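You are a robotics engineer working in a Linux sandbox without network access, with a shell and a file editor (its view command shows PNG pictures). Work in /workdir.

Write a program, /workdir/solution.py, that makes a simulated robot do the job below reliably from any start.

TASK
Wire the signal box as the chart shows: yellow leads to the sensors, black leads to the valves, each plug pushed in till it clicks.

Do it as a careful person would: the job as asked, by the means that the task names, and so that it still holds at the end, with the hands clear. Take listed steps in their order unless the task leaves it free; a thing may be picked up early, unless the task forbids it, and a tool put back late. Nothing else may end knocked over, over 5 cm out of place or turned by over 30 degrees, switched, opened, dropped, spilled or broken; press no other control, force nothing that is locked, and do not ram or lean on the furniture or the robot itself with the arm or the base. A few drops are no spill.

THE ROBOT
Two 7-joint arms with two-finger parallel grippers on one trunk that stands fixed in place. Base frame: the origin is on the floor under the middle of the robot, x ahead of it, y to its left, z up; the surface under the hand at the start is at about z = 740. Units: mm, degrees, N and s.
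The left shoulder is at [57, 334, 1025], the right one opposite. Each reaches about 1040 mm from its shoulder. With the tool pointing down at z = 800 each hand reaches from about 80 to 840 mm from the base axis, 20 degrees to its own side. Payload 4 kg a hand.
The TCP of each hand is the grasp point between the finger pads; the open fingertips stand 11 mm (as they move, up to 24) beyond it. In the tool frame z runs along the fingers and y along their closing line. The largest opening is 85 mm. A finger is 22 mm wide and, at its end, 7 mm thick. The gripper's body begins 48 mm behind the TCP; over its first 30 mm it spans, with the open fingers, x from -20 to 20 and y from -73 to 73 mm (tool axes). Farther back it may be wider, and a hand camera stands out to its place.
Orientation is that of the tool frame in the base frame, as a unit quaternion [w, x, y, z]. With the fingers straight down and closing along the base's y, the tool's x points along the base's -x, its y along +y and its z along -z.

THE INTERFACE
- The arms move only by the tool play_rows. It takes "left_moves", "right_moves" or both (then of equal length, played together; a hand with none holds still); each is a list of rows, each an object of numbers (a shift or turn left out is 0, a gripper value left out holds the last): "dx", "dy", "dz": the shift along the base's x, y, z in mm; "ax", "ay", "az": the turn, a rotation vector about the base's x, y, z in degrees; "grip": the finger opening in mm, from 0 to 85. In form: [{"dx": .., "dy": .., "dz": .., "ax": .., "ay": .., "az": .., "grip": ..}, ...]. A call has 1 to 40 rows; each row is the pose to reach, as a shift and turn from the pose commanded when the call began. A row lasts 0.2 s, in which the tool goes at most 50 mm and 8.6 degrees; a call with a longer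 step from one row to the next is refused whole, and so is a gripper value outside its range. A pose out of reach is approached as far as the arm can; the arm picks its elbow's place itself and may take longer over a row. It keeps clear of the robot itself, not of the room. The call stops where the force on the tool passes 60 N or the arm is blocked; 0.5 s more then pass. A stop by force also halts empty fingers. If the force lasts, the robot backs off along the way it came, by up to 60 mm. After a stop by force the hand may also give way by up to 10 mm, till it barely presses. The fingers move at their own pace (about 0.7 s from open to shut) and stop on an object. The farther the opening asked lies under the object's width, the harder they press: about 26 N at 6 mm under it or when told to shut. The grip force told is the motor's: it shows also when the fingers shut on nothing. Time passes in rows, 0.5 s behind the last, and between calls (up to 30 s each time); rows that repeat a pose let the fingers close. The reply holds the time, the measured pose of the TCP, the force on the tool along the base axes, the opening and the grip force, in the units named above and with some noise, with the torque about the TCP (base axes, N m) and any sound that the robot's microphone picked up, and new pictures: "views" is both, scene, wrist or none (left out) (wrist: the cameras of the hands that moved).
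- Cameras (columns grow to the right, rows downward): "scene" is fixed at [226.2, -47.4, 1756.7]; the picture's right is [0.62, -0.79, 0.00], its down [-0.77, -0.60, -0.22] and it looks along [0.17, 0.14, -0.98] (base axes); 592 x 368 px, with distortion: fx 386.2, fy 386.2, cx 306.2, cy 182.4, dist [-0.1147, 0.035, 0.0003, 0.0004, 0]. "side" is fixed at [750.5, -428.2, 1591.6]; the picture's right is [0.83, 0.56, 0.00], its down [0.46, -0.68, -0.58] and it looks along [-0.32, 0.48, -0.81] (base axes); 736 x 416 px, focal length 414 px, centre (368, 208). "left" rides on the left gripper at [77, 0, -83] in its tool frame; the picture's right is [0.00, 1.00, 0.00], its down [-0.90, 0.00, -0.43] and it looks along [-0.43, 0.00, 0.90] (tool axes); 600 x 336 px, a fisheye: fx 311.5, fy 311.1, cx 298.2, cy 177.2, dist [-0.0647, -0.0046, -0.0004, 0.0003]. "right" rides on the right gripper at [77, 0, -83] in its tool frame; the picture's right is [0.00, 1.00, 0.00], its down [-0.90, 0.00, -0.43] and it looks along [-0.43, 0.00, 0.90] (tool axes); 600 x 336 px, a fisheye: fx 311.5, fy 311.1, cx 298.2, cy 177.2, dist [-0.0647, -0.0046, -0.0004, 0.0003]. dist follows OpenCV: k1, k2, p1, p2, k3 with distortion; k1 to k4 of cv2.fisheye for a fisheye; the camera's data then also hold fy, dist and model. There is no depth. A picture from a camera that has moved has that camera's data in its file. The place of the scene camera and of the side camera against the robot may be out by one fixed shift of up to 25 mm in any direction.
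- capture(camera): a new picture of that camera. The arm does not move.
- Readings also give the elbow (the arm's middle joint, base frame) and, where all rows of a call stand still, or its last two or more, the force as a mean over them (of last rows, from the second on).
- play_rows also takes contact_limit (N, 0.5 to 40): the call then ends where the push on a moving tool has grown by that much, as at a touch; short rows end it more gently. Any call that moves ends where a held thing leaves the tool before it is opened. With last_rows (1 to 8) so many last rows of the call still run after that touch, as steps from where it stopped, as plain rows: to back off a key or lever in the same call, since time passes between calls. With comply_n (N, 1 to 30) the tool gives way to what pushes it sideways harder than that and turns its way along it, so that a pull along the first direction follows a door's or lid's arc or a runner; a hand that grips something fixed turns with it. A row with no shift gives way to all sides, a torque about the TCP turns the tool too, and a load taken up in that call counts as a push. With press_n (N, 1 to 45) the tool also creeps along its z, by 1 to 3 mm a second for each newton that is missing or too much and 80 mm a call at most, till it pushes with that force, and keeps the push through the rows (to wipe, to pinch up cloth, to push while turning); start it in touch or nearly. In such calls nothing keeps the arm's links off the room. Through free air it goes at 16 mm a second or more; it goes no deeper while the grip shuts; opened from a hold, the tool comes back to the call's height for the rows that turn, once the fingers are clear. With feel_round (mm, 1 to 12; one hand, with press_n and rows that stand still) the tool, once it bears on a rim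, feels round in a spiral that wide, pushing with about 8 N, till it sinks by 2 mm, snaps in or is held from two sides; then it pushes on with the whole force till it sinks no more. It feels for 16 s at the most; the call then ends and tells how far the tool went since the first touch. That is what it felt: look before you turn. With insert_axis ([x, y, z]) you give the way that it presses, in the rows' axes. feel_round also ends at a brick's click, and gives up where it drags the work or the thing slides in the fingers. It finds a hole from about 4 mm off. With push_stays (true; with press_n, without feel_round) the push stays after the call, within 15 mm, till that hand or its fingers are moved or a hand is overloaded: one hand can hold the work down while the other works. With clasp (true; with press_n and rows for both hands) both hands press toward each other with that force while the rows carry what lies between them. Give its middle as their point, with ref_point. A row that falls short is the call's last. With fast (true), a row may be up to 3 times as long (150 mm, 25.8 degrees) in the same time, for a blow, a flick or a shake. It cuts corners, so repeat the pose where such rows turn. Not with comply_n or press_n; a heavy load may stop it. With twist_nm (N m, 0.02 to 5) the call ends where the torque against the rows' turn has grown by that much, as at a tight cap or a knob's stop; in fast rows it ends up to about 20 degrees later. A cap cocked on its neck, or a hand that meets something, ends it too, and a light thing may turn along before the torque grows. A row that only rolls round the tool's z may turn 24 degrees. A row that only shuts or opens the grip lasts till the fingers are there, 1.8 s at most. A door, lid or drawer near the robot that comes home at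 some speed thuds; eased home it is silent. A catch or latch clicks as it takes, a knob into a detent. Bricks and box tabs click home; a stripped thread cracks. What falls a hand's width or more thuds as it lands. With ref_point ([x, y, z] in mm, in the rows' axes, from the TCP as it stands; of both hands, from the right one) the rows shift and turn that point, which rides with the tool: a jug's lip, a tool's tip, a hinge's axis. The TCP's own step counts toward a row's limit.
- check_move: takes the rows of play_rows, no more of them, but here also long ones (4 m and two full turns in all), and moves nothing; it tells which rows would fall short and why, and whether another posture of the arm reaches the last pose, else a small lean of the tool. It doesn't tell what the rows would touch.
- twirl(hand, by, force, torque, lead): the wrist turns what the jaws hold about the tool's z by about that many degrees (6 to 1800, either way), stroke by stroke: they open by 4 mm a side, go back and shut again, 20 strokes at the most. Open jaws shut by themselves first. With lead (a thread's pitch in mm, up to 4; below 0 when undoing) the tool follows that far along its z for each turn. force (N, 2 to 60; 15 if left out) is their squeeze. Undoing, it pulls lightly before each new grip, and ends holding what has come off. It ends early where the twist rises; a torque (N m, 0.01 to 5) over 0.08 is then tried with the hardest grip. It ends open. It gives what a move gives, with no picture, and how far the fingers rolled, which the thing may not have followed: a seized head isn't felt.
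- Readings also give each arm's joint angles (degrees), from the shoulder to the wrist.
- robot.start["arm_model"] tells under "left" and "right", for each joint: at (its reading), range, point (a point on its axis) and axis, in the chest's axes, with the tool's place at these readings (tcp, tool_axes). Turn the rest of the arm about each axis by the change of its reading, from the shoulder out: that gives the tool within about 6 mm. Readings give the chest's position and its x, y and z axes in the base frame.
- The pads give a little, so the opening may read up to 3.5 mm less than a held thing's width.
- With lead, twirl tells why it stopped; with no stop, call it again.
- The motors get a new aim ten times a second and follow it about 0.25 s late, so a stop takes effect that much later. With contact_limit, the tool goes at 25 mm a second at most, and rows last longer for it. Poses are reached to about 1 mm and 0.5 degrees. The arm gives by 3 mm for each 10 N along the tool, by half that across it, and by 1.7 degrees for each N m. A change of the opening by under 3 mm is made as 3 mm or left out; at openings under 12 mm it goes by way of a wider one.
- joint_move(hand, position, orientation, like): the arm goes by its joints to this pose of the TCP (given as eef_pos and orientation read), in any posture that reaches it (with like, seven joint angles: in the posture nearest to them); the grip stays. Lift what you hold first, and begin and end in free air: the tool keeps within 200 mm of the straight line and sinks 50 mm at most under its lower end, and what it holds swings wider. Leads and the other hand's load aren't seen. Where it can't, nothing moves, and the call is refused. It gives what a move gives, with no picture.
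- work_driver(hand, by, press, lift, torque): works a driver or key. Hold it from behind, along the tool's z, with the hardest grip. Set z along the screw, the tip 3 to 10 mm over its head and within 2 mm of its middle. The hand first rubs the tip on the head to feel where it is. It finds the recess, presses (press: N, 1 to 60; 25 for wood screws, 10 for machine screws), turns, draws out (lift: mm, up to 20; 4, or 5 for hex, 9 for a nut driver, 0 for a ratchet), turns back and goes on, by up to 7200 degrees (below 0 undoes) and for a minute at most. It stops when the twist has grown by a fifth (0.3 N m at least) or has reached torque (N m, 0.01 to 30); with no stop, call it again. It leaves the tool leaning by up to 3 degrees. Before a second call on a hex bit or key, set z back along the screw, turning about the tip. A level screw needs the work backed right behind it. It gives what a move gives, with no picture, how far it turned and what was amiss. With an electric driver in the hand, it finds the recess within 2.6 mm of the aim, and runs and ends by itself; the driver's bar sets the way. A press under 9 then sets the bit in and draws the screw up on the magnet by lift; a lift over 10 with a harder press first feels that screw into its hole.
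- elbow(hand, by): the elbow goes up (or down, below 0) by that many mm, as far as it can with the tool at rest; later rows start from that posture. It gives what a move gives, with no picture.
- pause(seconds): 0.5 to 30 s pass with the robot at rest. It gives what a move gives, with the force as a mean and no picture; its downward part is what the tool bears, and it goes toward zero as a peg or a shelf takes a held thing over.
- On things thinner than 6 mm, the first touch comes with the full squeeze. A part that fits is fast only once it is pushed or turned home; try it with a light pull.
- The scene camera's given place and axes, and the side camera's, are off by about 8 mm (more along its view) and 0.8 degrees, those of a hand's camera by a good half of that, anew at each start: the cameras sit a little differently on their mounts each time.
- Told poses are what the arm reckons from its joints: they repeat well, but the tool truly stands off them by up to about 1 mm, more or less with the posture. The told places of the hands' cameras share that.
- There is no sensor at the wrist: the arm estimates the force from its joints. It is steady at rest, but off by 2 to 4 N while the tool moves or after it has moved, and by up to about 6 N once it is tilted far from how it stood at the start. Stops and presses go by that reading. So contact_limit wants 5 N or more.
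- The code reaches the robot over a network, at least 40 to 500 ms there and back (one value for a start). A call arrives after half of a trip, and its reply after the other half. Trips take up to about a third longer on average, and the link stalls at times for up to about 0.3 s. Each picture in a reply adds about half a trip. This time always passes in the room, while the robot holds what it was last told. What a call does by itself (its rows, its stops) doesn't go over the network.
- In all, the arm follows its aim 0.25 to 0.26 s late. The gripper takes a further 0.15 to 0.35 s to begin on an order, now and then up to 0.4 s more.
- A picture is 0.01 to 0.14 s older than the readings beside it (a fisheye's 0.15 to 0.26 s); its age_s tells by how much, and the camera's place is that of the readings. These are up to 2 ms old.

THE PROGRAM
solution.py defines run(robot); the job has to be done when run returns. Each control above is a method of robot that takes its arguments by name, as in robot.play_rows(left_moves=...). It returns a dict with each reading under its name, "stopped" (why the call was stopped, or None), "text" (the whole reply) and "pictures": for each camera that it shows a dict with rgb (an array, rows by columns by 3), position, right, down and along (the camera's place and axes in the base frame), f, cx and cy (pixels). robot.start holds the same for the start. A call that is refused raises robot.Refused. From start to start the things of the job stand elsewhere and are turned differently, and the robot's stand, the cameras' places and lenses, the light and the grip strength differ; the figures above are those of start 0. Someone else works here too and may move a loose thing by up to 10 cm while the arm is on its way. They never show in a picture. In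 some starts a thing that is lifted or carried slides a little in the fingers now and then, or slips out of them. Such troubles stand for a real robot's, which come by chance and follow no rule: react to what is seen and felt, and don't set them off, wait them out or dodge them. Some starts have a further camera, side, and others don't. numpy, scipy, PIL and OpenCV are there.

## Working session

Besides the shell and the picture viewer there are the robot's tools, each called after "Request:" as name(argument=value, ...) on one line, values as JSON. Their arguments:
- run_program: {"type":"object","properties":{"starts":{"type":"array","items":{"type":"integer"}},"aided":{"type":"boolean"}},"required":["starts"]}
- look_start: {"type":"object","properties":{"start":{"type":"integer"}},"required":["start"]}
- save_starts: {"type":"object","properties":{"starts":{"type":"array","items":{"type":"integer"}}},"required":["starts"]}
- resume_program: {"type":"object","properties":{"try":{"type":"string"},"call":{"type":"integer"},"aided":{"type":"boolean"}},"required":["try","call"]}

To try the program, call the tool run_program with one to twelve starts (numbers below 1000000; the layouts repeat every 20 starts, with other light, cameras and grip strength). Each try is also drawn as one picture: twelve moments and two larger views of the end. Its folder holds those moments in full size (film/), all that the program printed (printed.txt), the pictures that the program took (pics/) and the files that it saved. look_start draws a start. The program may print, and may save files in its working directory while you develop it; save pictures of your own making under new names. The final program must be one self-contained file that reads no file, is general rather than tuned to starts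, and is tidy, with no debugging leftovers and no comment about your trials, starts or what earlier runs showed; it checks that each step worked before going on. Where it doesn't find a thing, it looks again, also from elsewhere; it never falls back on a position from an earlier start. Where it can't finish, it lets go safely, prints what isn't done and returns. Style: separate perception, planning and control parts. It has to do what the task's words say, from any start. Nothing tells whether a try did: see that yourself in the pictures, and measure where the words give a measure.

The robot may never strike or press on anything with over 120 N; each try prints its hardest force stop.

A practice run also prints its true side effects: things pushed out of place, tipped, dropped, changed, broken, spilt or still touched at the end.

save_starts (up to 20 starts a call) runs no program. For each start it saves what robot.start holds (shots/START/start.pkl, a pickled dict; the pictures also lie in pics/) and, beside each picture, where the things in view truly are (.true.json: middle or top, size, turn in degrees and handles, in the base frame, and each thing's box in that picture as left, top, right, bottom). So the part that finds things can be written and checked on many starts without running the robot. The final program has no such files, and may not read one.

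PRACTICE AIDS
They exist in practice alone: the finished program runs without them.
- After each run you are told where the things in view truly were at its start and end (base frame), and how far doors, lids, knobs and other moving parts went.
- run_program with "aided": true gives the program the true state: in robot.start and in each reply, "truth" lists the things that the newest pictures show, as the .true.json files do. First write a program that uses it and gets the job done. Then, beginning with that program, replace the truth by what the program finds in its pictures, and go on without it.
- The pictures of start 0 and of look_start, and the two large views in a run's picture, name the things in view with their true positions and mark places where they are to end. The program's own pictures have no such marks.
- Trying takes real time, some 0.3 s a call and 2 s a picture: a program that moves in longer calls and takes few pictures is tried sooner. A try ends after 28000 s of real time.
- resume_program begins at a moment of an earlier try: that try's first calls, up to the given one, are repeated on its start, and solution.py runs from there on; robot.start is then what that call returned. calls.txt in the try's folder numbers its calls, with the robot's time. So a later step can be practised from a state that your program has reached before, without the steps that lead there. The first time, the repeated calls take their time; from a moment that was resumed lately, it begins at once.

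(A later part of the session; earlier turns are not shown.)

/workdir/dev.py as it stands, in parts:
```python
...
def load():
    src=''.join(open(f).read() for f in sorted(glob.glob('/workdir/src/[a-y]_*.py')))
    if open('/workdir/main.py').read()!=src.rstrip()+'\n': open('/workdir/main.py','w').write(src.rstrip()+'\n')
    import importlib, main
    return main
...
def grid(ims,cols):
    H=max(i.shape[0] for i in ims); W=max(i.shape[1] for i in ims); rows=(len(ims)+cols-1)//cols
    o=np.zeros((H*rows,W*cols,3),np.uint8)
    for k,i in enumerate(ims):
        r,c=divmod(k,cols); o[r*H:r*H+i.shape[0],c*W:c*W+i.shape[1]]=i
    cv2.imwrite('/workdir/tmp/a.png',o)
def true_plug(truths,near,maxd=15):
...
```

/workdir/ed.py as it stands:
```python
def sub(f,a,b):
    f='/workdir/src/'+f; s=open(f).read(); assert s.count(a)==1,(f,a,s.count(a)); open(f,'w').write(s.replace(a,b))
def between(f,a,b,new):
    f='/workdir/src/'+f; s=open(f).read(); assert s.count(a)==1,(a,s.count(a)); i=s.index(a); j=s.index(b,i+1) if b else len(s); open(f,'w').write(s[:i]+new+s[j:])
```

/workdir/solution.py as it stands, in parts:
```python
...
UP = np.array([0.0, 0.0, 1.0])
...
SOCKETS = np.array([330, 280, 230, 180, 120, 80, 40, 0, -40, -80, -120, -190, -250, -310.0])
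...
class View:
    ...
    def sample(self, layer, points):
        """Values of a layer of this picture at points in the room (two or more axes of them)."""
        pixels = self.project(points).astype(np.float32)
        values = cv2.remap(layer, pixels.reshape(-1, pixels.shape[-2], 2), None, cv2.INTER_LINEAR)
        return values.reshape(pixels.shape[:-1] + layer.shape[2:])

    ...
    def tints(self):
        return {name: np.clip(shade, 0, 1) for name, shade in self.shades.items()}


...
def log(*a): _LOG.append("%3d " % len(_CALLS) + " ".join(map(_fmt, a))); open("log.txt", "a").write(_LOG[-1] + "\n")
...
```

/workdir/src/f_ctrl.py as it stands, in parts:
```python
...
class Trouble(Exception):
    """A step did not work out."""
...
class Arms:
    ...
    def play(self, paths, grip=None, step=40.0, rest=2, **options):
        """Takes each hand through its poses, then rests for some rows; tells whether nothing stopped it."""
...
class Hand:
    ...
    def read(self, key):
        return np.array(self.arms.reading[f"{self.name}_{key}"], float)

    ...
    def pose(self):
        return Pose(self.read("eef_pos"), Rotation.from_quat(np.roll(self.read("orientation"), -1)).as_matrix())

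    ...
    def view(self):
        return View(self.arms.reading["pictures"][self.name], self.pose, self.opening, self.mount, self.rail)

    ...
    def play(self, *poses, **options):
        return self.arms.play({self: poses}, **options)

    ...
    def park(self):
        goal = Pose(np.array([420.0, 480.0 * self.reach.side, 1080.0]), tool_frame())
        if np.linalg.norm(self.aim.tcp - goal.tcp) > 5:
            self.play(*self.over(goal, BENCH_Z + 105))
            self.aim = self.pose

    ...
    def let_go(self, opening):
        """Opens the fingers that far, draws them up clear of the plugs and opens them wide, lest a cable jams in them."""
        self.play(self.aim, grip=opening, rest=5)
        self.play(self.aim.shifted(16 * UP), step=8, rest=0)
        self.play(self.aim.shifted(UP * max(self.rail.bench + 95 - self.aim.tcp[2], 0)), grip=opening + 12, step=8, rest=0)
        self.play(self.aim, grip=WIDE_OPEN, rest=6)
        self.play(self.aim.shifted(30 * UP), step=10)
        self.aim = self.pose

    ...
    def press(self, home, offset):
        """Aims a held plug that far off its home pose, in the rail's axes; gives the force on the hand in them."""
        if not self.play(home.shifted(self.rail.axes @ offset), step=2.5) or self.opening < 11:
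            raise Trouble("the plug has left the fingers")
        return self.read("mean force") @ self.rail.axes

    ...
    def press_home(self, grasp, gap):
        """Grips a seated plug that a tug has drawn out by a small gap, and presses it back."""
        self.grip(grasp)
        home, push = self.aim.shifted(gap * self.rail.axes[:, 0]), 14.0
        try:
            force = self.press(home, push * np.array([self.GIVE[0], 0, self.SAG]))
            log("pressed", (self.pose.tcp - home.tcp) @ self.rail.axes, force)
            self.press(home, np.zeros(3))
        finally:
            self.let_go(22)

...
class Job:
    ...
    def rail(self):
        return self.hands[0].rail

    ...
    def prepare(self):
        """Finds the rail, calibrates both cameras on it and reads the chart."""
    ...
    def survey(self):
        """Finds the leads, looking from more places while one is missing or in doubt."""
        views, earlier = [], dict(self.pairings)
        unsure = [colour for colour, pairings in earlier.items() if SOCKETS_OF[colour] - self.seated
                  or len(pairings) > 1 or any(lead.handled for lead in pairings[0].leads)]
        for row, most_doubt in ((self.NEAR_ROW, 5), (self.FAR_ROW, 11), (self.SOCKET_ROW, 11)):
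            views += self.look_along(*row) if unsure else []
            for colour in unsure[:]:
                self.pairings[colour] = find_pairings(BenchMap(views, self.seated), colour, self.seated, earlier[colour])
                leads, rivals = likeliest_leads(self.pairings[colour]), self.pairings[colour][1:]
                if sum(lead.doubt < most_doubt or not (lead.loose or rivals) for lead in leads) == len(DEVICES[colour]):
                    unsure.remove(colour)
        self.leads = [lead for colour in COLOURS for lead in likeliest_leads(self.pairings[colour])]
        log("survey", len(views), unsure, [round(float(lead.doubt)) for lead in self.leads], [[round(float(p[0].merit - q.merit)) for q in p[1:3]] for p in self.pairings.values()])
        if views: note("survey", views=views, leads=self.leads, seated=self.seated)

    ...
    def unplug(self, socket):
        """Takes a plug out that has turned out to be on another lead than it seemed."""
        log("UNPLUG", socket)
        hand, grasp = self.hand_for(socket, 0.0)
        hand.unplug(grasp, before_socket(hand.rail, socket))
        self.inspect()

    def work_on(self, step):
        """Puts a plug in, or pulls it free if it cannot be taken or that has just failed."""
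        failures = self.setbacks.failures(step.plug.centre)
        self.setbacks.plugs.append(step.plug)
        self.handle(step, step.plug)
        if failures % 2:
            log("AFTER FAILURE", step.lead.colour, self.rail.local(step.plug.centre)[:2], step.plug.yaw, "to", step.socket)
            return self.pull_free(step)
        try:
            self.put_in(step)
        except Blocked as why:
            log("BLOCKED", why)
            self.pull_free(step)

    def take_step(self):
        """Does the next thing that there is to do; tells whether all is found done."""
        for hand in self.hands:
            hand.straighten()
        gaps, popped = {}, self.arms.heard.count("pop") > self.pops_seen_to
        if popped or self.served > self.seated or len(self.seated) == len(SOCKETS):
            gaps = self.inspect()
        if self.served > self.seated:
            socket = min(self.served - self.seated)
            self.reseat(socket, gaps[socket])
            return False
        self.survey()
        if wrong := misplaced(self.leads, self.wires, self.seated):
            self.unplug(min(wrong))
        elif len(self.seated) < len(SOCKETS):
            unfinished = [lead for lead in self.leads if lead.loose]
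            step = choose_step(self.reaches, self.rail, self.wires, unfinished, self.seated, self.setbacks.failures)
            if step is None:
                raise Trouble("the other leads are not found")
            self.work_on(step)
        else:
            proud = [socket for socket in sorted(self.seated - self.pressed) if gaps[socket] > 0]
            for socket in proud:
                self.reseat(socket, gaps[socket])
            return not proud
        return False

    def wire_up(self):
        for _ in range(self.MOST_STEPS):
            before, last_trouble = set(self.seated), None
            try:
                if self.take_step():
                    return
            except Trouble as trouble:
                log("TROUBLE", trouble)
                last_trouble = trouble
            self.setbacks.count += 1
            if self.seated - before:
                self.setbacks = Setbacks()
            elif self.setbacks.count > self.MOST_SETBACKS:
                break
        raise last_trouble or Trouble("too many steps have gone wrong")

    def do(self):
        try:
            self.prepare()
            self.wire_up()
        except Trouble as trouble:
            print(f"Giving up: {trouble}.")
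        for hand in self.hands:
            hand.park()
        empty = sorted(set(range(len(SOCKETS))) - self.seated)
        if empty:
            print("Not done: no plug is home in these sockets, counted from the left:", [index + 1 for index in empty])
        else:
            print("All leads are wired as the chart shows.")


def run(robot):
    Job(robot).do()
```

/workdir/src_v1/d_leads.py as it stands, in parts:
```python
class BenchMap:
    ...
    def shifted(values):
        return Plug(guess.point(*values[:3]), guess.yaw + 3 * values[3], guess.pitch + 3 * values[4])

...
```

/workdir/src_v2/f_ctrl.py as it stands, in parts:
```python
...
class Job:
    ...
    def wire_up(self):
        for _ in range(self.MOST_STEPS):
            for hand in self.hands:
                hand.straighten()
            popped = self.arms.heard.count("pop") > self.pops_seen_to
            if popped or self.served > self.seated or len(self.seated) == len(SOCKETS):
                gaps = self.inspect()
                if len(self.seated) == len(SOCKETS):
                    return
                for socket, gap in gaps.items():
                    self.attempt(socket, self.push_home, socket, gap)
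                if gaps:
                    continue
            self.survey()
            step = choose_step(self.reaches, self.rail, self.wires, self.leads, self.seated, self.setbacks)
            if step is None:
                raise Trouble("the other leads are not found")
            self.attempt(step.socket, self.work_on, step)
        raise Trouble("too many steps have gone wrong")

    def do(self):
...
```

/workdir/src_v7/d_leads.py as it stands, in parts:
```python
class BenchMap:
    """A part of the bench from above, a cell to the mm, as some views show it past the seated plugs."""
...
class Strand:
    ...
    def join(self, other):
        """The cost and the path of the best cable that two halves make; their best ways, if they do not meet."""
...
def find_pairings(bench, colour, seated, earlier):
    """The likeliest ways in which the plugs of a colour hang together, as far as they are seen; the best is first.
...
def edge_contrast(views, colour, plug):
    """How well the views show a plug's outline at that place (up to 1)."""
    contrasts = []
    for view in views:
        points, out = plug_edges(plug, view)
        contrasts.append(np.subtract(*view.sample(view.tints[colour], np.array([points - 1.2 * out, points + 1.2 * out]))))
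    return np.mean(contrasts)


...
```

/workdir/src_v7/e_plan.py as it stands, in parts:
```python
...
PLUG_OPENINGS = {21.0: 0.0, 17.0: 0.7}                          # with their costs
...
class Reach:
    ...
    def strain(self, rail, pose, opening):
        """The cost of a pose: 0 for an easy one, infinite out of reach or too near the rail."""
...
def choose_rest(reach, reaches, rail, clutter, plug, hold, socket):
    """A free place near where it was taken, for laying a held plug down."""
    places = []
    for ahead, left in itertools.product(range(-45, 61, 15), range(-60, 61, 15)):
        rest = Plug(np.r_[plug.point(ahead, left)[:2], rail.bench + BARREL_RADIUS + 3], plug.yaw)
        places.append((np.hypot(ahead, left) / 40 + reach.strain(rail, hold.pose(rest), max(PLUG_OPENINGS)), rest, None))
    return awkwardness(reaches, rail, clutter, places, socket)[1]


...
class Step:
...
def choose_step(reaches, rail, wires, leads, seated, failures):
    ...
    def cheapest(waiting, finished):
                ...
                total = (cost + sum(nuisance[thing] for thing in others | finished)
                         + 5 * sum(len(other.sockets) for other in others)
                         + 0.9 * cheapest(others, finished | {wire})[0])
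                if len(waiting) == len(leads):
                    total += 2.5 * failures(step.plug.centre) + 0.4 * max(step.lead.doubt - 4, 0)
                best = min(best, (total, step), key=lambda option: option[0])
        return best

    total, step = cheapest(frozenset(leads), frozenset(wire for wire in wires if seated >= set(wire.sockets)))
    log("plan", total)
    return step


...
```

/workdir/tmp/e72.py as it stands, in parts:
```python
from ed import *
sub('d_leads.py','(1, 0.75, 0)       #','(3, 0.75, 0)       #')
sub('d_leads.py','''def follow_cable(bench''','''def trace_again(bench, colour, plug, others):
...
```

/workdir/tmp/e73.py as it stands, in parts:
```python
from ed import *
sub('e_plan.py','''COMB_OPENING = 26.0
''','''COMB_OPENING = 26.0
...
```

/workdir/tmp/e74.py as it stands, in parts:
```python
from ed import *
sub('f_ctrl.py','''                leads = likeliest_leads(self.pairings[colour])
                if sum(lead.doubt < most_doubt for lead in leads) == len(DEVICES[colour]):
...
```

```bash
cd /workdir && cat > tmp/e90.py <<'EOF'
from ed import *
sub('d_leads.py','''        contrasts.append(np.subtract(*view.sample(view.tints[colour], np.array([points - 1.2 * out, points + 1.2 * out]))))
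''','''        inside, outside = view.sample(view.tints[colour], np.array([points - 1.2 * out, points + 1.2 * out]))
        contrasts.append(inside - outside)
''')
sub('e_plan.py','''        places.append((np.hypot(ahead, left) / 40 + reach.strain(rail, hold.pose(rest), max(PLUG_OPENINGS)), rest, None))
''','''        cost = np.hypot(ahead, left) / 40 + reach.strain(rail, hold.pose(rest), max(PLUG_OPENINGS))
        places.append((cost, rest, None))
''')
sub('e_plan.py','''    total, step = cheapest(frozenset(leads), frozenset(wire for wire in wires if seated >= set(wire.sockets)))
    log("plan", total)
    return step
''','''    return cheapest(frozenset(leads), frozenset(wire for wire in wires if seated >= set(wire.sockets)))[1]
''')
sub('f_ctrl.py','''        """Opens the fingers that far, draws them up clear of the plugs and opens them wide, lest a cable jams in them."""
''','''        """Opens the fingers that far, lifts them clear of the plugs and opens them wide, lest a cable jam in them."""
''')
sub('f_ctrl.py','''        self.play(self.aim.shifted(UP * max(self.rail.bench + 95 - self.aim.tcp[2], 0)), grip=opening + 12, step=8, rest=0)
''','''        rise = max(self.rail.bench + 95 - self.aim.tcp[2], 0)
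        self.play(self.aim.shifted(rise * UP), grip=opening + 12, step=8, rest=0)
''')
sub('f_ctrl.py','''            force = self.press(home, push * np.array([self.GIVE[0], 0, self.SAG]))
            log("pressed", (self.pose.tcp - home.tcp) @ self.rail.axes, force)
''','''            self.press(home, push * np.array([self.GIVE[0], 0, self.SAG]))
            log("pressed", (self.pose.tcp - home.tcp) @ self.rail.axes)
''')
sub('f_ctrl.py','''            for colour in unsure[:]:
                self.pairings[colour] = find_pairings(BenchMap(views, self.seated), colour, self.seated, earlier[colour])
''','''            for colour in unsure[:]:
                bench = BenchMap(views, self.seated)
                self.pairings[colour] = find_pairings(bench, colour, self.seated, earlier[colour])
''')
sub('f_ctrl.py','''        except Blocked as why:
            log("BLOCKED", why)
''','''        except Blocked:
            log("BLOCKED")
''')
sub('f_ctrl.py','''        if popped or self.served''','''        if popped:
            print("A plug was heard to pop out.")
        if popped or self.served''')
sub('f_ctrl.py','''        log("UNPLUG", socket)
''','''        log("UNPLUG", socket)
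        print(f"The plug in socket {socket + 1} from the left is on the wrong lead and comes out again.")
''')
sub('f_ctrl.py','''                log("TROUBLE", trouble)
                last_trouble = trouble
''','''                log("TROUBLE", trouble)
                print(f"Setback: {trouble}.")
''')
sub('f_ctrl.py','''            before, last_trouble = set(self.seated), None
''','''            before = set(self.seated)
''')
sub('f_ctrl.py','''        raise last_trouble or Trouble("too many steps have gone wrong")
''','''        raise Trouble("too many steps have gone wrong")
''')
between('f_ctrl.py','''    def do(self):''','''def run(robot):''','''    def do(self):
        try:
            self.prepare()
            self.wire_up()
            report = "All leads are wired as the chart shows."
        except Trouble as trouble:
            empty = [socket + 1 for socket in range(len(SOCKETS)) if socket not in self.seated]
            report = f"Not done: {trouble}. Sockets with no plug home, counted from the left: {empty or 'none'}."
        for hand in self.hands:
            with contextlib.suppress(Trouble):
                hand.park()
        print(report)


''')
EOF
PYTHONPATH=. python tmp/e90.py && cat > final.py <<'EOF'
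# builds the tidy solution.py from src/, without the development calls
import ast, glob
src=''.join(open(f).read() for f in sorted(glob.glob('/workdir/src/[a-y]_*.py')))
def dev(n):
    if isinstance(n,ast.Expr) and isinstance(n.value,ast.Call) and isinstance(n.value.func,ast.Name) and n.value.func.id in('log','note'): return True
    return isinstance(n,ast.If) and not n.orelse and all(map(dev,n.body))
drop=set()
for n in ast.walk(ast.parse(src)):
    if dev(n): drop|=set(range(n.lineno,n.end_lineno+1))
out='\n'.join(l for i,l in enumerate(src.split('\n'),1) if i not in drop).rstrip()+'\n'
ast.parse(out); open('/workdir/solution.py','w').write(out)
print(len(out.split('\n')),'lines;','long:',[i for i,l in enumerate(out.split('\n'),1) if len(l)>120])
# unused names
tree=ast.parse(out)
used={n.id for n in ast.walk(tree) if isinstance(n,ast.Name) and isinstance(n.ctx,ast.Load)}|{n.attr for n in ast.walk(tree) if isinstance(n,ast.Attribute) and isinstance(n.ctx,ast.Load)}
for n in ast.walk(tree):
    if isinstance(n,(ast.FunctionDef,ast.ClassDef)) and n.name not in used and not n.name.startswith('__'): print('unused def',n.name)
    if isinstance(n,ast.Name) and isinstance(n.ctx,ast.Store) and n.id not in used and n.id!='_': print('unused name',n.id,n.lineno)
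    if isinstance(n,ast.Attribute) and isinstance(n.ctx,ast.Store) and n.attr not in used: print('unused attr',n.attr,n.lineno)
    if isinstance(n,ast.alias) and (n.asname or n.name) not in used: print('unused import',n.name)
    if isinstance(n,ast.FunctionDef):
        loads={m.id for m in ast.walk(n) if isinstance(m,ast.Name) and isinstance(m.ctx,ast.Load)}
        for m in ast.walk(n):
            if isinstance(m,ast.Name) and isinstance(m.ctx,ast.Store) and m.id not in loads and m.id!='_': print('unused local',m.id,m.lineno)
        for a in n.args.args:
            if a.arg not in loads and a.arg!='self': print('unused arg',n.name,a.arg)
EOF
python final.py && python -c "import solution" && grep -n "log(\|note(\|print(" solution.py; grep -n -i "start [0-9]\|trial\|earlier run\|debug" solution.py; grep -n -B3 -A3 "^def ink\|^class BenchMap\|^# Planning\|^# Control" solution.py
```

```text
1858 lines; long: []
335:        red, green, blue = np.log(np.moveaxis(image, -1, 0) + 12)
1781:        print(f"The plug in socket {socket + 1} from the left is on the wrong lead and comes out again.")
1804:            print("A plug was heard to pop out.")
1834:                print(f"Setback: {trouble}.")
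1853:        print(report)
439-    return apply(values), values[4:], int((misses < 1.2).sum())
440-
441-
442:def ink(channel, shape):
443-    """How dark the strokes narrower than shape are against their paper (0 to 1), and that paper."""
444-    paper = cv2.morphologyEx(channel, cv2.MORPH_CLOSE, np.ones(shape, np.uint8))
445-    return 1 - (channel + 1) / (paper + 1), paper
--
528-    return wires, margin
529-
530-
531:class BenchMap:
532-    """A part of the bench from above, a cell to the mm, as some views show it past the seated plugs."""
533-    STRIDE = 8      # cells between those whose pixels are worked out in full
534-    LEVEL = 2.5     # between the layers of a volume, the lowest of which runs through cables that lie on the bench
--
952-
953-
954-# =============================================================================
955:# Planning
956-# =============================================================================
957-# Options are weighed by costs: about 1 is a slight risk, and HOPELESS is as bad as having to pull a plug free.
958-
--
1317-
1318-
1319-# =============================================================================
1320:# Control
1321-# =============================================================================
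1322-
1323-class Trouble(Exception):
```

```bash
cd /workdir && rm -rf src_v8 && cp -r src src_v8 && cp solution.py solution_v8.py && df -h /workdir | tail -1
```

```text
/dev/vda        252G   11G   71G  14% /
```

Request:
run_program(starts=[30000,30102,30203,30310,30411,30514,30616,30718,30801,30904,31007,31115])

```text
start 30000: the program ran to its end; ended at 1308 s after 386 calls; force stops 0; side effects: none; picture: runs/020_start30000/film.png
truly, at the start (base frame, mm): yellow lead middle [346.0, 329.0, 743.0]; yellow plug middle [472.0, 330.0, 746.0], turned -101.0 degrees; yellow plug middle [463.0, 281.0, 746.0], turned -101.0 degrees; yellow lead middle [424.0, 228.0, 743.0]; yellow plug middle [549.0, 242.0, 746.0], turned -95.0 degrees; yellow plug middle [545.0, 193.0, 746.0], turned -95.0 degrees; yellow lead middle [349.0, 58.0, 743.0]; yellow plug middle [455.0, 126.0, 746.0], turned -69.0 degrees; yellow plug middle [473.0, 79.0, 746.0], turned -69.0 degrees; yellow lead middle [418.0, -35.0, 743.0]; yellow plug middle [541.0, -4.0, 746.0], turned -87.0 degrees; yellow plug middle [543.0, -54.0, 746.0], turned -87.0 degrees; black lead middle [383.0, -128.0, 743.0]; black plug middle [507.0, -102.0, 746.0], turned -90.0 degrees; black plug middle [507.0, -152.0, 746.0], turned -90.0 degrees; black lead middle [361.0, -195.0, 744.0]
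truly, at the end (base frame, mm): yellow lead middle [468.0, 139.0, 768.0]; yellow plug middle [567.0, 270.0, 782.0], turned -90.0 degrees; yellow plug middle [567.0, -10.0, 782.0], turned -90.0 degrees; yellow lead middle [447.0, 163.0, 760.0]; yellow plug middle [567.0, 220.0, 782.0], turned -90.0 degrees; yellow plug middle [567.0, 110.0, 782.0], turned -90.0 degrees; yellow lead middle [464.0, 183.0, 764.0]; yellow plug middle [567.0, 320.0, 782.0], turned -89.0 degrees; yellow plug middle [567.0, 70.0, 782.0], turned -91.0 degrees; yellow lead middle [451.0, 89.0, 762.0]; yellow plug middle [567.0, 171.0, 782.0], turned -92.0 degrees; yellow plug middle [566.0, 30.0, 783.0], turned -91.0 degrees; black lead middle [448.0, -195.0, 760.0]; black plug middle [567.0, -130.0, 782.0], turned -90.0 degrees; black plug middle [567.0, -260.0, 782.0], turned -90.0 degrees; black lead middle [489.0, -162.0, 768.0]
All leads are wired as the chart shows.

start 30102: the program ran to its end; ended at 1605 s after 511 calls; force stops 0; side effects: none; picture: runs/020_start30102/film.png
truly, at the start (base frame, mm): yellow lead middle [455.0, 306.0, 743.0]; yellow plug middle [581.0, 298.0, 746.0], turned -105.0 degrees; yellow plug middle [568.0, 250.0, 746.0], turned -105.0 degrees; yellow lead middle [454.0, 133.0, 743.0]; yellow plug middle [571.0, 178.0, 746.0], turned -80.0 degrees; yellow plug middle [580.0, 129.0, 746.0], turned -80.0 degrees; yellow lead middle [515.0, -9.0, 743.0]; yellow plug middle [604.0, 80.0, 746.0], turned -56.0 degrees; yellow plug middle [632.0, 39.0, 746.0], turned -56.0 degrees; yellow lead middle [452.0, -132.0, 743.0]; yellow plug middle [536.0, -53.0, 746.0], turned -66.0 degrees; yellow plug middle [582.0, -90.0, 746.0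], turned -67.0 degrees; black lead middle [440.0, -176.0, 745.0]; black plug middle [565.0, -154.0, 746.0], turned -85.0 degrees; black plug middle [562.0, -195.0, 746.0], turned -90.0 degrees; black lead middle [521.0, -244.0, 743.0]
truly, at the end (base frame, mm): yellow lead middle [560.0, 143.0, 767.0]; yellow plug middle [667.0, 270.0, 782.0], turned -90.0 degrees; yellow plug middle [667.0, 20.0, 782.0], turned -90.0 degrees; yellow lead middle [567.0, 79.0, 766.0]; yellow plug middle [667.0, 220.0, 782.0], turned -89.0 degrees; yellow plug middle [667.0, -60.0, 782.0], turned -91.0 degrees; yellow lead middle [547.0, 116.0, 759.0]; yellow plug middle [667.0, 170.0, 782.0], turned -90.0 degrees; yellow plug middle [667.0, 60.0, 782.0], turned -90.0 degrees; yellow lead middle [548.0, 52.0, 763.0]; yellow plug middle [667.0, 120.0, 782.0], turned -90.0 degrees; yellow plug middle [667.0, -20.0, 782.0], turned -90.0 degrees; black lead middle [547.0, -245.0, 763.0]; black plug middle [667.0, -180.0, 782.0], turned -90.0 degrees; black plug middle [667.0, -310.0, 782.0], turned -90.0 degrees; black lead middle [546.0, -198.0, 761.0]
All leads are wired as the chart shows.

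start 30203: the program ran to its end; ended at 1466 s after 466 calls; force stops 0; side effects: none; picture: runs/020_start30203/film.png
truly, at the start (base frame, mm): yellow lead middle [554.0, 223.0, 743.0]; yellow plug middle [678.0, 247.0, 746.0], turned -91.0 degrees; yellow plug middle [678.0, 197.0, 746.0], turned -91.0 degrees; yellow lead middle [527.0, 155.0, 743.0]; yellow plug middle [653.0, 166.0, 746.0], turned -96.0 degrees; yellow plug middle [647.0, 116.0, 746.0], turned -97.0 degrees; yellow lead middle [523.0, 1.0, 743.0]; yellow plug middle [638.0, 55.0, 746.0], turned -76.0 degrees; yellow plug middle [650.0, 6.0, 746.0], turned -76.0 degrees; yellow lead middle [512.0, -92.0, 743.0]; yellow plug middle [630.0, -46.0, 746.0], turned -80.0 degrees; yellow plug middle [639.0, -96.0, 746.0], turned -80.0 degrees; black lead middle [542.0, -178.0, 743.0]; black plug middle [661.0, -135.0, 746.0], turned -82.0 degrees; black plug middle [668.0, -184.0, 746.0], turned -82.0 degrees; black lead middle [483.0, -315.0, 744.0]
truly, at the end (base frame, mm): yellow lead middle [610.0, 145.0, 766.0]; yellow plug middle [717.0, 270.0, 782.0], turned -89.0 degrees; yellow plug middle [717.0, 20.0, 782.0], turned -91.0 degrees; yellow lead middle [596.0, 115.0, 761.0]; yellow plug middle [717.0, 170.0, 782.0], turned -90.0 degrees; yellow plug middle [717.0, 60.0, 782.0], turned -90.0 degrees; yellow lead middle [598.0, 52.0, 761.0]; yellow plug middle [717.0, 120.0, 782.0], turned -89.0 degrees; yellow plug middle [717.0, -20.0, 782.0], turned -90.0 degrees; yellow lead middle [616.0, 81.0, 769.0]; yellow plug middle [717.0, 220.0, 782.0], turned -90.0 degrees; yellow plug middle [717.0, -60.0, 782.0], turned -90.0 degrees; black lead middle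 [624.0, -192.0, 765.0]; black plug middle [717.0, -180.0, 782.0], turned -90.0 degrees; black plug middle [717.0, -310.0, 782.0], turned -90.0 degrees; black lead middle [611.0, -183.0, 761.0]
All leads are wired as the chart shows.

start 30310: the program ran to its end; ended at 1447 s after 425 calls; force stops 0; side effects: none; picture: runs/020_start30310/film.png
truly, at the start (base frame, mm): yellow lead middle [487.0, 209.0, 743.0]; yellow plug middle [588.0, 284.0, 746.0], turned -62.0 degrees; yellow plug middle [609.0, 240.0, 746.0], turned -70.0 degrees; yellow lead middle [411.0, 121.0, 743.0]; yellow plug middle [533.0, 143.0, 746.0], turned -90.0 degrees; yellow plug middle [537.0, 91.0, 746.0], turned -96.0 degrees; yellow lead middle [518.0, 101.0, 744.0]; yellow plug middle [642.0, 104.0, 746.0], turned -96.0 degrees; yellow plug middle [639.0, 68.0, 746.0], turned -97.0 degrees; yellow lead middle [459.0, -59.0, 743.0]; yellow plug middle [581.0, -24.0, 746.0], turned -85.0 degrees; yellow plug middle [585.0, -74.0, 746.0], turned -85.0 degrees; black lead middle [433.0, -126.0, 743.0]; black plug middle [559.0, -118.0, 746.0], turned -98.0 degrees; black plug middle [553.0, -168.0, 746.0], turned -98.0 degrees; black lead middle [500.0, -222.0, 743.0]
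truly, at the end (base frame, mm): yellow lead middle [548.0, 130.0, 763.0]; yellow plug middle [667.0, 170.0, 782.0], turned -90.0 degrees; yellow plug middle [667.0, 60.0, 782.0], turned -91.0 degrees; yellow lead middle [563.0, 126.0, 764.0]; yellow plug middle [666.0, 269.0, 781.0], turned -86.0 degrees; yellow plug middle [666.0, 20.0, 782.0], turned -90.0 degrees; yellow lead middle [552.0, 60.0, 765.0]; yellow plug middle [667.0, 120.0, 782.0], turned -90.0 degrees; yellow plug middle [667.0, -20.0, 782.0], turned -91.0 degrees; yellow lead middle [567.0, 82.0, 767.0]; yellow plug middle [667.0, 220.0, 782.0], turned -89.0 degrees; yellow plug middle [667.0, -60.0, 782.0], turned -90.0 degrees; black lead middle [565.0, -235.0, 766.0]; black plug middle [667.0, -100.0, 782.0], turned -90.0 degrees; black plug middle [667.0, -370.0, 782.0], turned -90.0 degrees; black lead middle [547.0, -192.0, 760.0]
All leads are wired as the chart shows.

start 30411: the program ran to its end; ended at 1412 s after 414 calls; force stops 0; side effects: none; picture: runs/020_start30411/film.png
truly, at the start (base frame, mm): yellow lead middle [397.0, 406.0, 743.0]; yellow plug middle [521.0, 380.0, 746.0], turned -113.0 degrees; yellow plug middle [501.0, 334.0, 746.0], turned -117.0 degrees; yellow lead middle [463.0, 303.0, 743.0]; yellow plug middle [581.0, 257.0, 746.0], turned -123.0 degrees; yellow plug middle [554.0, 215.0, 746.0], turned -123.0 degrees; yellow lead middle [474.0, 132.0, 743.0]; yellow plug middle [599.0, 149.0, 746.0], turned -94.0 degrees; yellow plug middle [596.0, 99.0, 746.0], turned -94.0 degrees; yellow lead middle [436.0, 26.0, 743.0]; yellow plug middle [561.0, 47.0, 746.0], turned -92.0 degrees; yellow plug middle [560.0, -3.0, 746.0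], turned -92.0 degrees; black lead middle [436.0, -89.0, 743.0]; black plug middle [555.0, -52.0, 746.0], turned -81.0 degrees; black plug middle [563.0, -102.0, 746.0], turned -82.0 degrees; black lead middle [378.0, -225.0, 745.0]
truly, at the end (base frame, mm): yellow lead middle [511.0, 245.0, 762.0]; yellow plug middle [617.0, 370.0, 782.0], turned -89.0 degrees; yellow plug middle [617.0, 120.0, 782.0], turned -91.0 degrees; yellow lead middle [503.0, 170.0, 760.0]; yellow plug middle [617.0, 220.0, 782.0], turned -90.0 degrees; yellow plug middle [617.0, 80.0, 782.0], turned -90.0 degrees; yellow lead middle [529.0, 181.0, 765.0]; yellow plug middle [616.0, 320.0, 781.0], turned -89.0 degrees; yellow plug middle [617.0, 39.0, 782.0], turned -88.0 degrees; yellow lead middle [497.0, 200.0, 763.0]; yellow plug middle [617.0, 270.0, 782.0], turned -90.0 degrees; yellow plug middle [617.0, 160.0, 782.0], turned -90.0 degrees; black lead middle [498.0, -135.0, 762.0]; black plug middle [617.0, -80.0, 782.0], turned -90.0 degrees; black plug middle [617.0, -210.0, 782.0], turned -90.0 degrees; black lead middle [499.0, -114.0, 763.0]
Setback: the plug is not where it was seen.
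All leads are wired as the chart shows.

start 30514: the program ran to its end; ended at 1217 s after 373 calls; force stops 0; side effects: none; picture: runs/020_start30514/film.png
truly, at the start (base frame, mm): yellow lead middle [480.0, 212.0, 746.0]; yellow plug middle [584.0, 272.0, 746.0], turned -76.0 degrees; yellow plug middle [609.0, 233.0, 747.0], turned -73.0 degrees; yellow lead middle [512.0, 188.0, 744.0]; yellow plug middle [636.0, 155.0, 746.0], turned -111.0 degrees; yellow plug middle [609.0, 110.0, 746.0], turned -118.0 degrees; yellow lead middle [571.0, 70.0, 743.0]; yellow plug middle [698.0, 71.0, 746.0], turned -101.0 degrees; yellow plug middle [688.0, 22.0, 746.0], turned -101.0 degrees; yellow lead middle [521.0, -82.0, 743.0]; yellow plug middle [644.0, -47.0, 746.0], turned -84.0 degrees; yellow plug middle [645.0, -97.0, 746.0], turned -88.0 degrees; black lead middle [542.0, -159.0, 743.0]; black plug middle [663.0, -137.0, 746.0], turned -89.0 degrees; black plug middle [668.0, -187.0, 746.0], turned -93.0 degrees; black lead middle [485.0, -309.0, 743.0]
truly, at the end (base frame, mm): yellow lead middle [611.0, 143.0, 765.0]; yellow plug middle [717.0, 270.0, 782.0], turned -90.0 degrees; yellow plug middle [716.0, 20.0, 782.0], turned -90.0 degrees; yellow lead middle [620.0, 80.0, 767.0]; yellow plug middle [717.0, 220.0, 782.0], turned -90.0 degrees; yellow plug middle [717.0, -60.0, 782.0], turned -89.0 degrees; yellow lead middle [597.0, 113.0, 759.0]; yellow plug middle [717.0, 170.0, 782.0], turned -90.0 degrees; yellow plug middle [717.0, 60.0, 782.0], turned -90.0 degrees; yellow lead middle [597.0, 52.0, 764.0]; yellow plug middle [717.0, 120.0, 782.0], turned -90.0 degrees; yellow plug middle [717.0, -20.0, 782.0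], turned -90.0 degrees; black lead middle [597.0, -244.0, 763.0]; black plug middle [717.0, -180.0, 782.0], turned -90.0 degrees; black plug middle [717.0, -310.0, 782.0], turned -90.0 degrees; black lead middle [596.0, -197.0, 761.0]
All leads are wired as the chart shows.

start 30616: the program ran to its end; ended at 1426 s after 442 calls; force stops 0; side effects: none; picture: runs/020_start30616/film.png
truly, at the start (base frame, mm): yellow lead middle [395.0, 176.0, 743.0]; yellow plug middle [519.0, 200.0, 746.0], turned -90.0 degrees; yellow plug middle [519.0, 150.0, 746.0], turned -90.0 degrees; yellow lead middle [384.0, 89.0, 743.0]; yellow plug middle [510.0, 99.0, 746.0], turned -97.0 degrees; yellow plug middle [504.0, 50.0, 746.0], turned -97.0 degrees; yellow lead middle [457.0, 35.0, 744.0]; yellow plug middle [581.0, 46.0, 746.0], turned -95.0 degrees; yellow plug middle [577.0, -4.0, 746.0], turned -95.0 degrees; yellow lead middle [457.0, -53.0, 743.0]; yellow plug middle [582.0, -74.0, 746.0], turned -111.0 degrees; yellow plug middle [565.0, -121.0, 746.0], turned -111.0 degrees; black lead middle [459.0, -192.0, 743.0]; black plug middle [584.0, -173.0, 746.0], turned -93.0 degrees; black plug middle [582.0, -223.0, 746.0], turned -93.0 degrees; black lead middle [376.0, -265.0, 743.0]
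truly, at the end (base frame, mm): yellow lead middle [511.0, 91.0, 764.0]; yellow plug middle [617.0, 220.0, 782.0], turned -90.0 degrees; yellow plug middle [617.0, -30.0, 782.0], turned -91.0 degrees; yellow lead middle [517.0, 35.0, 763.0]; yellow plug middle [617.0, 170.0, 782.0], turned -89.0 degrees; yellow plug middle [617.0, -110.0, 781.0], turned -90.0 degrees; yellow lead middle [502.0, 89.0, 764.0]; yellow plug middle [617.0, 120.0, 782.0], turned -90.0 degrees; yellow plug middle [617.0, 10.0, 782.0], turned -90.0 degrees; yellow lead middle [498.0, 3.0, 761.0]; yellow plug middle [617.0, 70.0, 782.0], turned -90.0 degrees; yellow plug middle [617.0, -70.0, 782.0], turned -90.0 degrees; black lead middle [498.0, -291.0, 760.0]; black plug middle [617.0, -230.0, 782.0], turned -90.0 degrees; black plug middle [617.0, -360.0, 782.0], turned -90.0 degrees; black lead middle [515.0, -285.0, 766.0]
All leads are wired as the chart shows.

start 30718: the program ran to its end; ended at 2123 s after 576 calls; force stops 0; side effects: none; picture: runs/020_start30718/film.png
truly, at the start (base frame, mm): yellow lead middle [449.0, 248.0, 743.0]; yellow plug middle [567.0, 294.0, 746.0], turned -80.0 degrees; yellow plug middle [575.0, 244.0, 746.0], turned -80.0 degrees; yellow lead middle [522.0, 169.0, 745.0]; yellow plug middle [649.0, 188.0, 746.0], turned -92.0 degrees; yellow plug middle [643.0, 142.0, 747.0], turned -90.0 degrees; yellow lead middle [514.0, 144.0, 744.0]; yellow plug middle [629.0, 99.0, 746.0], turned -125.0 degrees; yellow plug middle [610.0, 57.0, 746.0], turned -125.0 degrees; yellow lead middle [504.0, -6.0, 743.0]; yellow plug middle [630.0, -7.0, 746.0], turned -102.0 degrees; yellow plug middle [620.0, -56.0, 746.0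], turned -102.0 degrees; black lead middle [441.0, -218.0, 745.0]; black plug middle [534.0, -126.0, 746.0], turned -56.0 degrees; black plug middle [555.0, -175.0, 746.0], turned -52.0 degrees; black lead middle [425.0, -240.0, 744.0]
truly, at the end (base frame, mm): yellow lead middle [561.0, 141.0, 763.0]; yellow plug middle [667.0, 270.0, 782.0], turned -90.0 degrees; yellow plug middle [667.0, 20.0, 782.0], turned -90.0 degrees; yellow lead middle [546.0, 126.0, 763.0]; yellow plug middle [667.0, 170.0, 782.0], turned -90.0 degrees; yellow plug middle [666.0, 61.0, 782.0], turned -93.0 degrees; yellow lead middle [549.0, 48.0, 760.0]; yellow plug middle [667.0, 120.0, 782.0], turned -90.0 degrees; yellow plug middle [667.0, -20.0, 782.0], turned -90.0 degrees; yellow lead middle [567.0, 80.0, 765.0]; yellow plug middle [666.0, 220.0, 782.0], turned -89.0 degrees; yellow plug middle [667.0, -60.0, 782.0], turned -90.0 degrees; black lead middle [560.0, -202.0, 766.0]; black plug middle [667.0, -140.0, 782.0], turned -90.0 degrees; black plug middle [667.0, -250.0, 782.0], turned -90.0 degrees; black lead middle [583.0, -232.0, 774.0]
Setback: the plug does not click.
Setback: something is under the fingers.
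Setback: something is under the fingers.
Setback: the fingers do not shut on the right thing.
All leads are wired as the chart shows.

start 30801: the program ran to its end; ended at 2010 s after 624 calls; force stops 0; side effects: none; picture: runs/020_start30801/film.png
truly, at the start (base frame, mm): yellow lead middle [467.0, 366.0, 743.0]; yellow plug middle [594.0, 360.0, 746.0], turned -104.0 degrees; yellow plug middle [582.0, 312.0, 746.0], turned -104.0 degrees; yellow lead middle [574.0, 345.0, 744.0]; yellow plug middle [697.0, 321.0, 746.0], turned -115.0 degrees; yellow plug middle [676.0, 275.0, 746.0], turned -115.0 degrees; yellow lead middle [523.0, 208.0, 743.0]; yellow plug middle [642.0, 164.0, 746.0], turned -122.0 degrees; yellow plug middle [615.0, 121.0, 746.0], turned -122.0 degrees; yellow lead middle [491.0, 45.0, 743.0]; yellow plug middle [618.0, 49.0, 746.0], turned -99.0 degrees; yellow plug middle [609.0, 0.0, 746.0], turned -99.0 degrees; black lead middle [489.0, -71.0, 743.0]; black plug middle [613.0, -47.0, 746.0], turned -91.0 degrees; black plug middle [613.0, -97.0, 746.0], turned -91.0 degrees; black lead middle [564.0, -43.0, 744.0]
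truly, at the end (base frame, mm): yellow lead middle [611.0, 244.0, 765.0]; yellow plug middle [717.0, 370.0, 782.0], turned -90.0 degrees; yellow plug middle [717.0, 120.0, 782.0], turned -91.0 degrees; yellow lead middle [597.0, 216.0, 760.0]; yellow plug middle [717.0, 270.0, 782.0], turned -90.0 degrees; yellow plug middle [717.0, 160.0, 782.0], turned -90.0 degrees; yellow lead middle [598.0, 155.0, 761.0]; yellow plug middle [717.0, 220.0, 782.0], turned -90.0 degrees; yellow plug middle [717.0, 80.0, 782.0], turned -91.0 degrees; yellow lead middle [616.0, 180.0, 769.0]; yellow plug middle [717.0, 320.0, 782.0], turned -90.0 degrees; yellow plug middle [717.0, 40.0, 782.0], turned -91.0 degrees; black lead middle [605.0, -165.0, 760.0]; black plug middle [717.0, -80.0, 781.0], turned -91.0 degrees; black plug middle [717.0, -210.0, 782.0], turned -91.0 degrees; black lead middle [600.0, -115.0, 763.0]
Setback: something is under the fingers.
Setback: the fingers do not shut on the right thing.
Setback: something is under the fingers.
Setback: the plug does not click.
All leads are wired as the chart shows.

start 30904: the program ran to its end; ended at 1977 s after 547 calls; force stops 0; side effects: none; picture: runs/020_start30904/film.png
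truly, at the start (base frame, mm): yellow lead middle [539.0, 344.0, 743.0]; yellow plug middle [659.0, 303.0, 746.0], turned -120.0 degrees; yellow plug middle [633.0, 260.0, 746.0], turned -120.0 degrees; yellow lead middle [521.0, 91.0, 744.0]; yellow plug middle [611.0, 179.0, 746.0], turned -58.0 degrees; yellow plug middle [636.0, 141.0, 747.0], turned -59.0 degrees; yellow lead middle [561.0, 109.0, 746.0]; yellow plug middle [677.0, 101.0, 747.0], turned 97.0 degrees; yellow plug middle [675.0, 56.0, 746.0], turned 60.0 degrees; yellow lead middle [547.0, -77.0, 743.0]; yellow plug middle [658.0, -15.0, 746.0], turned -72.0 degrees; yellow plug middle [673.0, -63.0, 746.0], turned -72.0 degrees; black lead middle [551.0, -202.0, 744.0]; black plug middle [643.0, -106.0, 746.0], turned -54.0 degrees; black plug middle [661.0, -156.0, 746.0], turned -51.0 degrees; black lead middle [474.0, -305.0, 744.0]
truly, at the end (base frame, mm): yellow lead middle [599.0, 132.0, 764.0]; yellow plug middle [717.0, 170.0, 782.0], turned -90.0 degrees; yellow plug middle [717.0, 60.0, 782.0], turned -91.0 degrees; yellow lead middle [614.0, 130.0, 762.0]; yellow plug middle [717.0, 270.0, 782.0], turned -89.0 degrees; yellow plug middle [717.0, 20.0, 782.0], turned -90.0 degrees; yellow lead middle [602.0, 66.0, 762.0]; yellow plug middle [717.0, 120.0, 782.0], turned -90.0 degrees; yellow plug middle [717.0, -20.0, 782.0], turned -90.0 degrees; yellow lead middle [617.0, 80.0, 766.0]; yellow plug middle [717.0, 220.0, 782.0], turned -90.0 degrees; yellow plug middle [716.0, -60.0, 782.0], turned -91.0 degrees; black lead middle [597.0, -244.0, 760.0]; black plug middle [716.0, -180.0, 782.0], turned -90.0 degrees; black plug middle [717.0, -310.0, 782.0], turned -90.0 degrees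; black lead middle [596.0, -196.0, 763.0]
Setback: the plug is not where it was seen.
Setback: the plug is not where it was seen.
All leads are wired as the chart shows.

start 31007: the program ran to its end; ended at 1727 s after 504 calls; force stops 0; side effects: none; picture: runs/020_start31007/film.png
truly, at the start (base frame, mm): yellow lead middle [515.0, 282.0, 743.0]; yellow plug middle [640.0, 300.0, 746.0], turned -93.0 degrees; yellow plug middle [637.0, 250.0, 746.0], turned -93.0 degrees; yellow lead middle [405.0, 91.0, 744.0]; yellow plug middle [529.0, 97.0, 746.0], turned -99.0 degrees; yellow plug middle [527.0, 64.0, 746.0], turned -94.0 degrees; yellow lead middle [476.0, 63.0, 743.0]; yellow plug middle [608.0, 57.0, 746.0], turned -105.0 degrees; yellow plug middle [584.0, 11.0, 746.0], turned -95.0 degrees; yellow lead middle [512.0, -56.0, 743.0]; yellow plug middle [637.0, -37.0, 746.0], turned -93.0 degrees; yellow plug middle [634.0, -87.0, 746.0], turned -93.0 degrees; black lead middle [422.0, -124.0, 743.0]; black plug middle [548.0, -115.0, 746.0], turned -98.0 degrees; black plug middle [541.0, -165.0, 746.0], turned -98.0 degrees; black lead middle [455.0, -263.0, 745.0]
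truly, at the end (base frame, mm): yellow lead middle [561.0, 145.0, 765.0]; yellow plug middle [666.0, 270.0, 782.0], turned -89.0 degrees; yellow plug middle [667.0, 20.0, 782.0], turned -91.0 degrees; yellow lead middle [563.0, 144.0, 757.0]; yellow plug middle [667.0, 170.0, 782.0], turned -90.0 degrees; yellow plug middle [666.0, 59.0, 782.0], turned -88.0 degrees; yellow lead middle [568.0, 79.0, 763.0]; yellow plug middle [667.0, 220.0, 782.0], turned -90.0 degrees; yellow plug middle [667.0, -60.0, 782.0], turned -91.0 degrees; yellow lead middle [548.0, 45.0, 761.0]; yellow plug middle [667.0, 120.0, 782.0], turned -89.0 degrees; yellow plug middle [667.0, -20.0, 782.0], turned -90.0 degrees; black lead middle [546.0, -195.0, 763.0]; black plug middle [667.0, -140.0, 782.0], turned -90.0 degrees; black plug middle [667.0, -250.0, 782.0], turned -90.0 degrees; black lead middle [558.0, -243.0, 765.0]
Setback: the fingers do not shut on the right thing.
Setback: something is under the fingers.
All leads are wired as the chart shows.

start 31115: the program ran to its end; ended at 1517 s after 424 calls; force stops 0; side effects: none; picture: runs/020_start31115/film.png
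truly, at the start (base frame, mm): yellow lead middle [521.0, 392.0, 743.0]; yellow plug middle [641.0, 351.0, 746.0], turned -120.0 degrees; yellow plug middle [616.0, 308.0, 746.0], turned -120.0 degrees; yellow lead middle [572.0, 184.0, 743.0]; yellow plug middle [685.0, 241.0, 746.0], turned -74.0 degrees; yellow plug middle [698.0, 193.0, 746.0], turned -74.0 degrees; yellow lead middle [509.0, 85.0, 743.0]; yellow plug middle [620.0, 123.0, 746.0], turned -90.0 degrees; yellow plug middle [643.0, 72.0, 746.0], turned -88.0 degrees; yellow lead middle [507.0, 81.0, 746.0]; yellow plug middle [622.0, 20.0, 747.0], turned -126.0 degrees; yellow plug middle [584.0, -16.0, 746.0], turned -127.0 degrees; black lead middle [563.0, -81.0, 743.0]; black plug middle [690.0, -84.0, 746.0], turned -103.0 degrees; black plug middle [678.0, -132.0, 746.0], turned -103.0 degrees; black lead middle [476.0, -198.0, 743.0]
truly, at the end (base frame, mm): yellow lead middle [610.0, 194.0, 766.0]; yellow plug middle [717.0, 320.0, 782.0], turned -90.0 degrees; yellow plug middle [717.0, 70.0, 782.0], turned -90.0 degrees; yellow lead middle [598.0, 103.0, 761.0]; yellow plug middle [716.0, 170.0, 782.0], turned -91.0 degrees; yellow plug middle [716.0, 30.0, 781.0], turned -90.0 degrees; yellow lead middle [596.0, 164.0, 761.0]; yellow plug middle [716.0, 220.0, 782.0], turned -89.0 degrees; yellow plug middle [717.0, 110.0, 782.0], turned -90.0 degrees; yellow lead middle [618.0, 129.0, 762.0]; yellow plug middle [716.0, 269.0, 782.0], turned -88.0 degrees; yellow plug middle [716.0, -10.0, 782.0], turned -90.0 degrees; black lead middle [596.0, -145.0, 761.0]; black plug middle [717.0, -90.0, 782.0], turned -90.0 degrees; black plug middle [717.0, -200.0, 782.0], turned -90.0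 degrees; black lead middle [614.0, -191.0, 758.0]
All leads are wired as the chart shows.
```

```bash
cd /workdir && ls runs/020_start30000 runs/020_start30000/film && ls runs/020_start30000/pics | tail -22 && cat t52.py && cat $(ls runs/020_start30000/pics/*right.json | tail -1)
```

```text
runs/020_start30000:
calls.txt
film
film.png
pics
printed.txt
solution.py

runs/020_start30000/film:
00_0s.png
01_35s.png
02_63s.png
03_136s.png
04_200s.png
05_296s.png
06_392s.png
07_554s.png
08_685s.png
09_1004s.png
10_1174s.png
11_1308s.png
409_left.json
409_left.png
410_left.json
410_left.png
411_left.json
411_left.png
431_left.json
431_left.png
431_right.json
431_right.png
432_left.json
432_left.png
432_right.json
432_right.png
433_left.json
433_left.png
433_right.json
433_right.png
434_left.json
434_left.png
434_right.json
434_right.png
# black side at the end of each run of a batch: last survey with all black plugs in
from dev import *
import os
ims=[]
for d in sorted(glob.glob(f'runs/{sys.argv[1]}_start*')):
    last=None
    with open(d+'/notes.pkl','rb') as f:
        while True:
            try: n=pickle.load(f)
            except EOFError: break
            if n['tag']=='survey': last=n
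    V=thaw(last['views'][:4]); v=min(V,key=lambda v:abs(v.rail.local(v.position)[1]+200)); 
    a,l=np.meshgrid(np.arange(5,-270,-.75),np.arange(20,-360,-.75),indexing='ij')
    im=(255*(v.sample(v.rgb,v.rail.point(a,l,-20))/255)**.7)[...,::-1].astype(np.uint8).copy()
    cv2.putText(im,d.split('start')[1]+' '+str(sorted(sorted(l.sockets) for l in thaw(last['leads']) if l.colour=='black')),(3,im.shape[0]-5),0,.5,(0,0,255),1); ims.append(im)
grid(ims,4)
{"position": [411.3, -299.3, 1041.2], "right": [0.0031, 1.0, -0.0045], "down": [0.9834, -0.0022, 0.1815], "along": [0.1815, -0.0049, -0.9833], "f": 311.5, "cx": 298.2, "cy": 177.2, "fy": 311.1, "dist": [-0.0647, -0.0046, -0.0004, 0.0003], "model": "fisheye", "age_s": 0.214}
```

```bash
cd /workdir && cat > t54.py <<'EOF'
# black side in the last pictures of tidy runs
import sys,glob,json,cv2,numpy as np
def grid(ims,cols,out):
    H=max(i.shape[0] for i in ims); W=max(i.shape[1] for i in ims); rows=(len(ims)+cols-1)//cols
    o=np.zeros((H*rows,W*cols,3),np.uint8)
    for k,i in enumerate(ims):
        r,c=divmod(k,cols); o[r*H:r*H+i.shape[0],c*W:c*W+i.shape[1]]=i
    cv2.imwrite(out,o)
ims=[]
for d in sorted(glob.glob(f'runs/{sys.argv[1]}_start*')):
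    js=sorted(glob.glob(d+'/pics/*_right.json'),key=lambda f:int(f.split('/')[-1].split('_')[0]))
    C=[(f,json.load(open(f))) for f in js]
    C=[(f,c) for f,c in C if abs(c['position'][2]-1041)<6 and abs(c['along'][0]-.18)<.05]
    xm=max(c['position'][0] for f,c in C); C=[(f,c) for f,c in C if c['position'][0]>xm-10][-2:]
    f,c=min(C,key=lambda t:t[1]['position'][1]); 
    im=cv2.imread(f.replace('.json','.png'))[::-1,::-1]
    im=(255*(im/255)**.7).astype(np.uint8)[20:330,10:400]; im=cv2.resize(im,None,fx=1.3,fy=1.3,interpolation=cv2.INTER_CUBIC)
    cv2.putText(im,d.split('start')[1]+' '+f.split('/')[-1]+' of '+js[-1].split('/')[-1],(3,im.shape[0]-5),0,.5,(0,0,255),1); ims.append(im)
grid(ims[:6],3,'tmp/a.png'); grid(ims[6:],3,'tmp/b.png')
EOF
python t54.py 020
```

```text
(no output)
```

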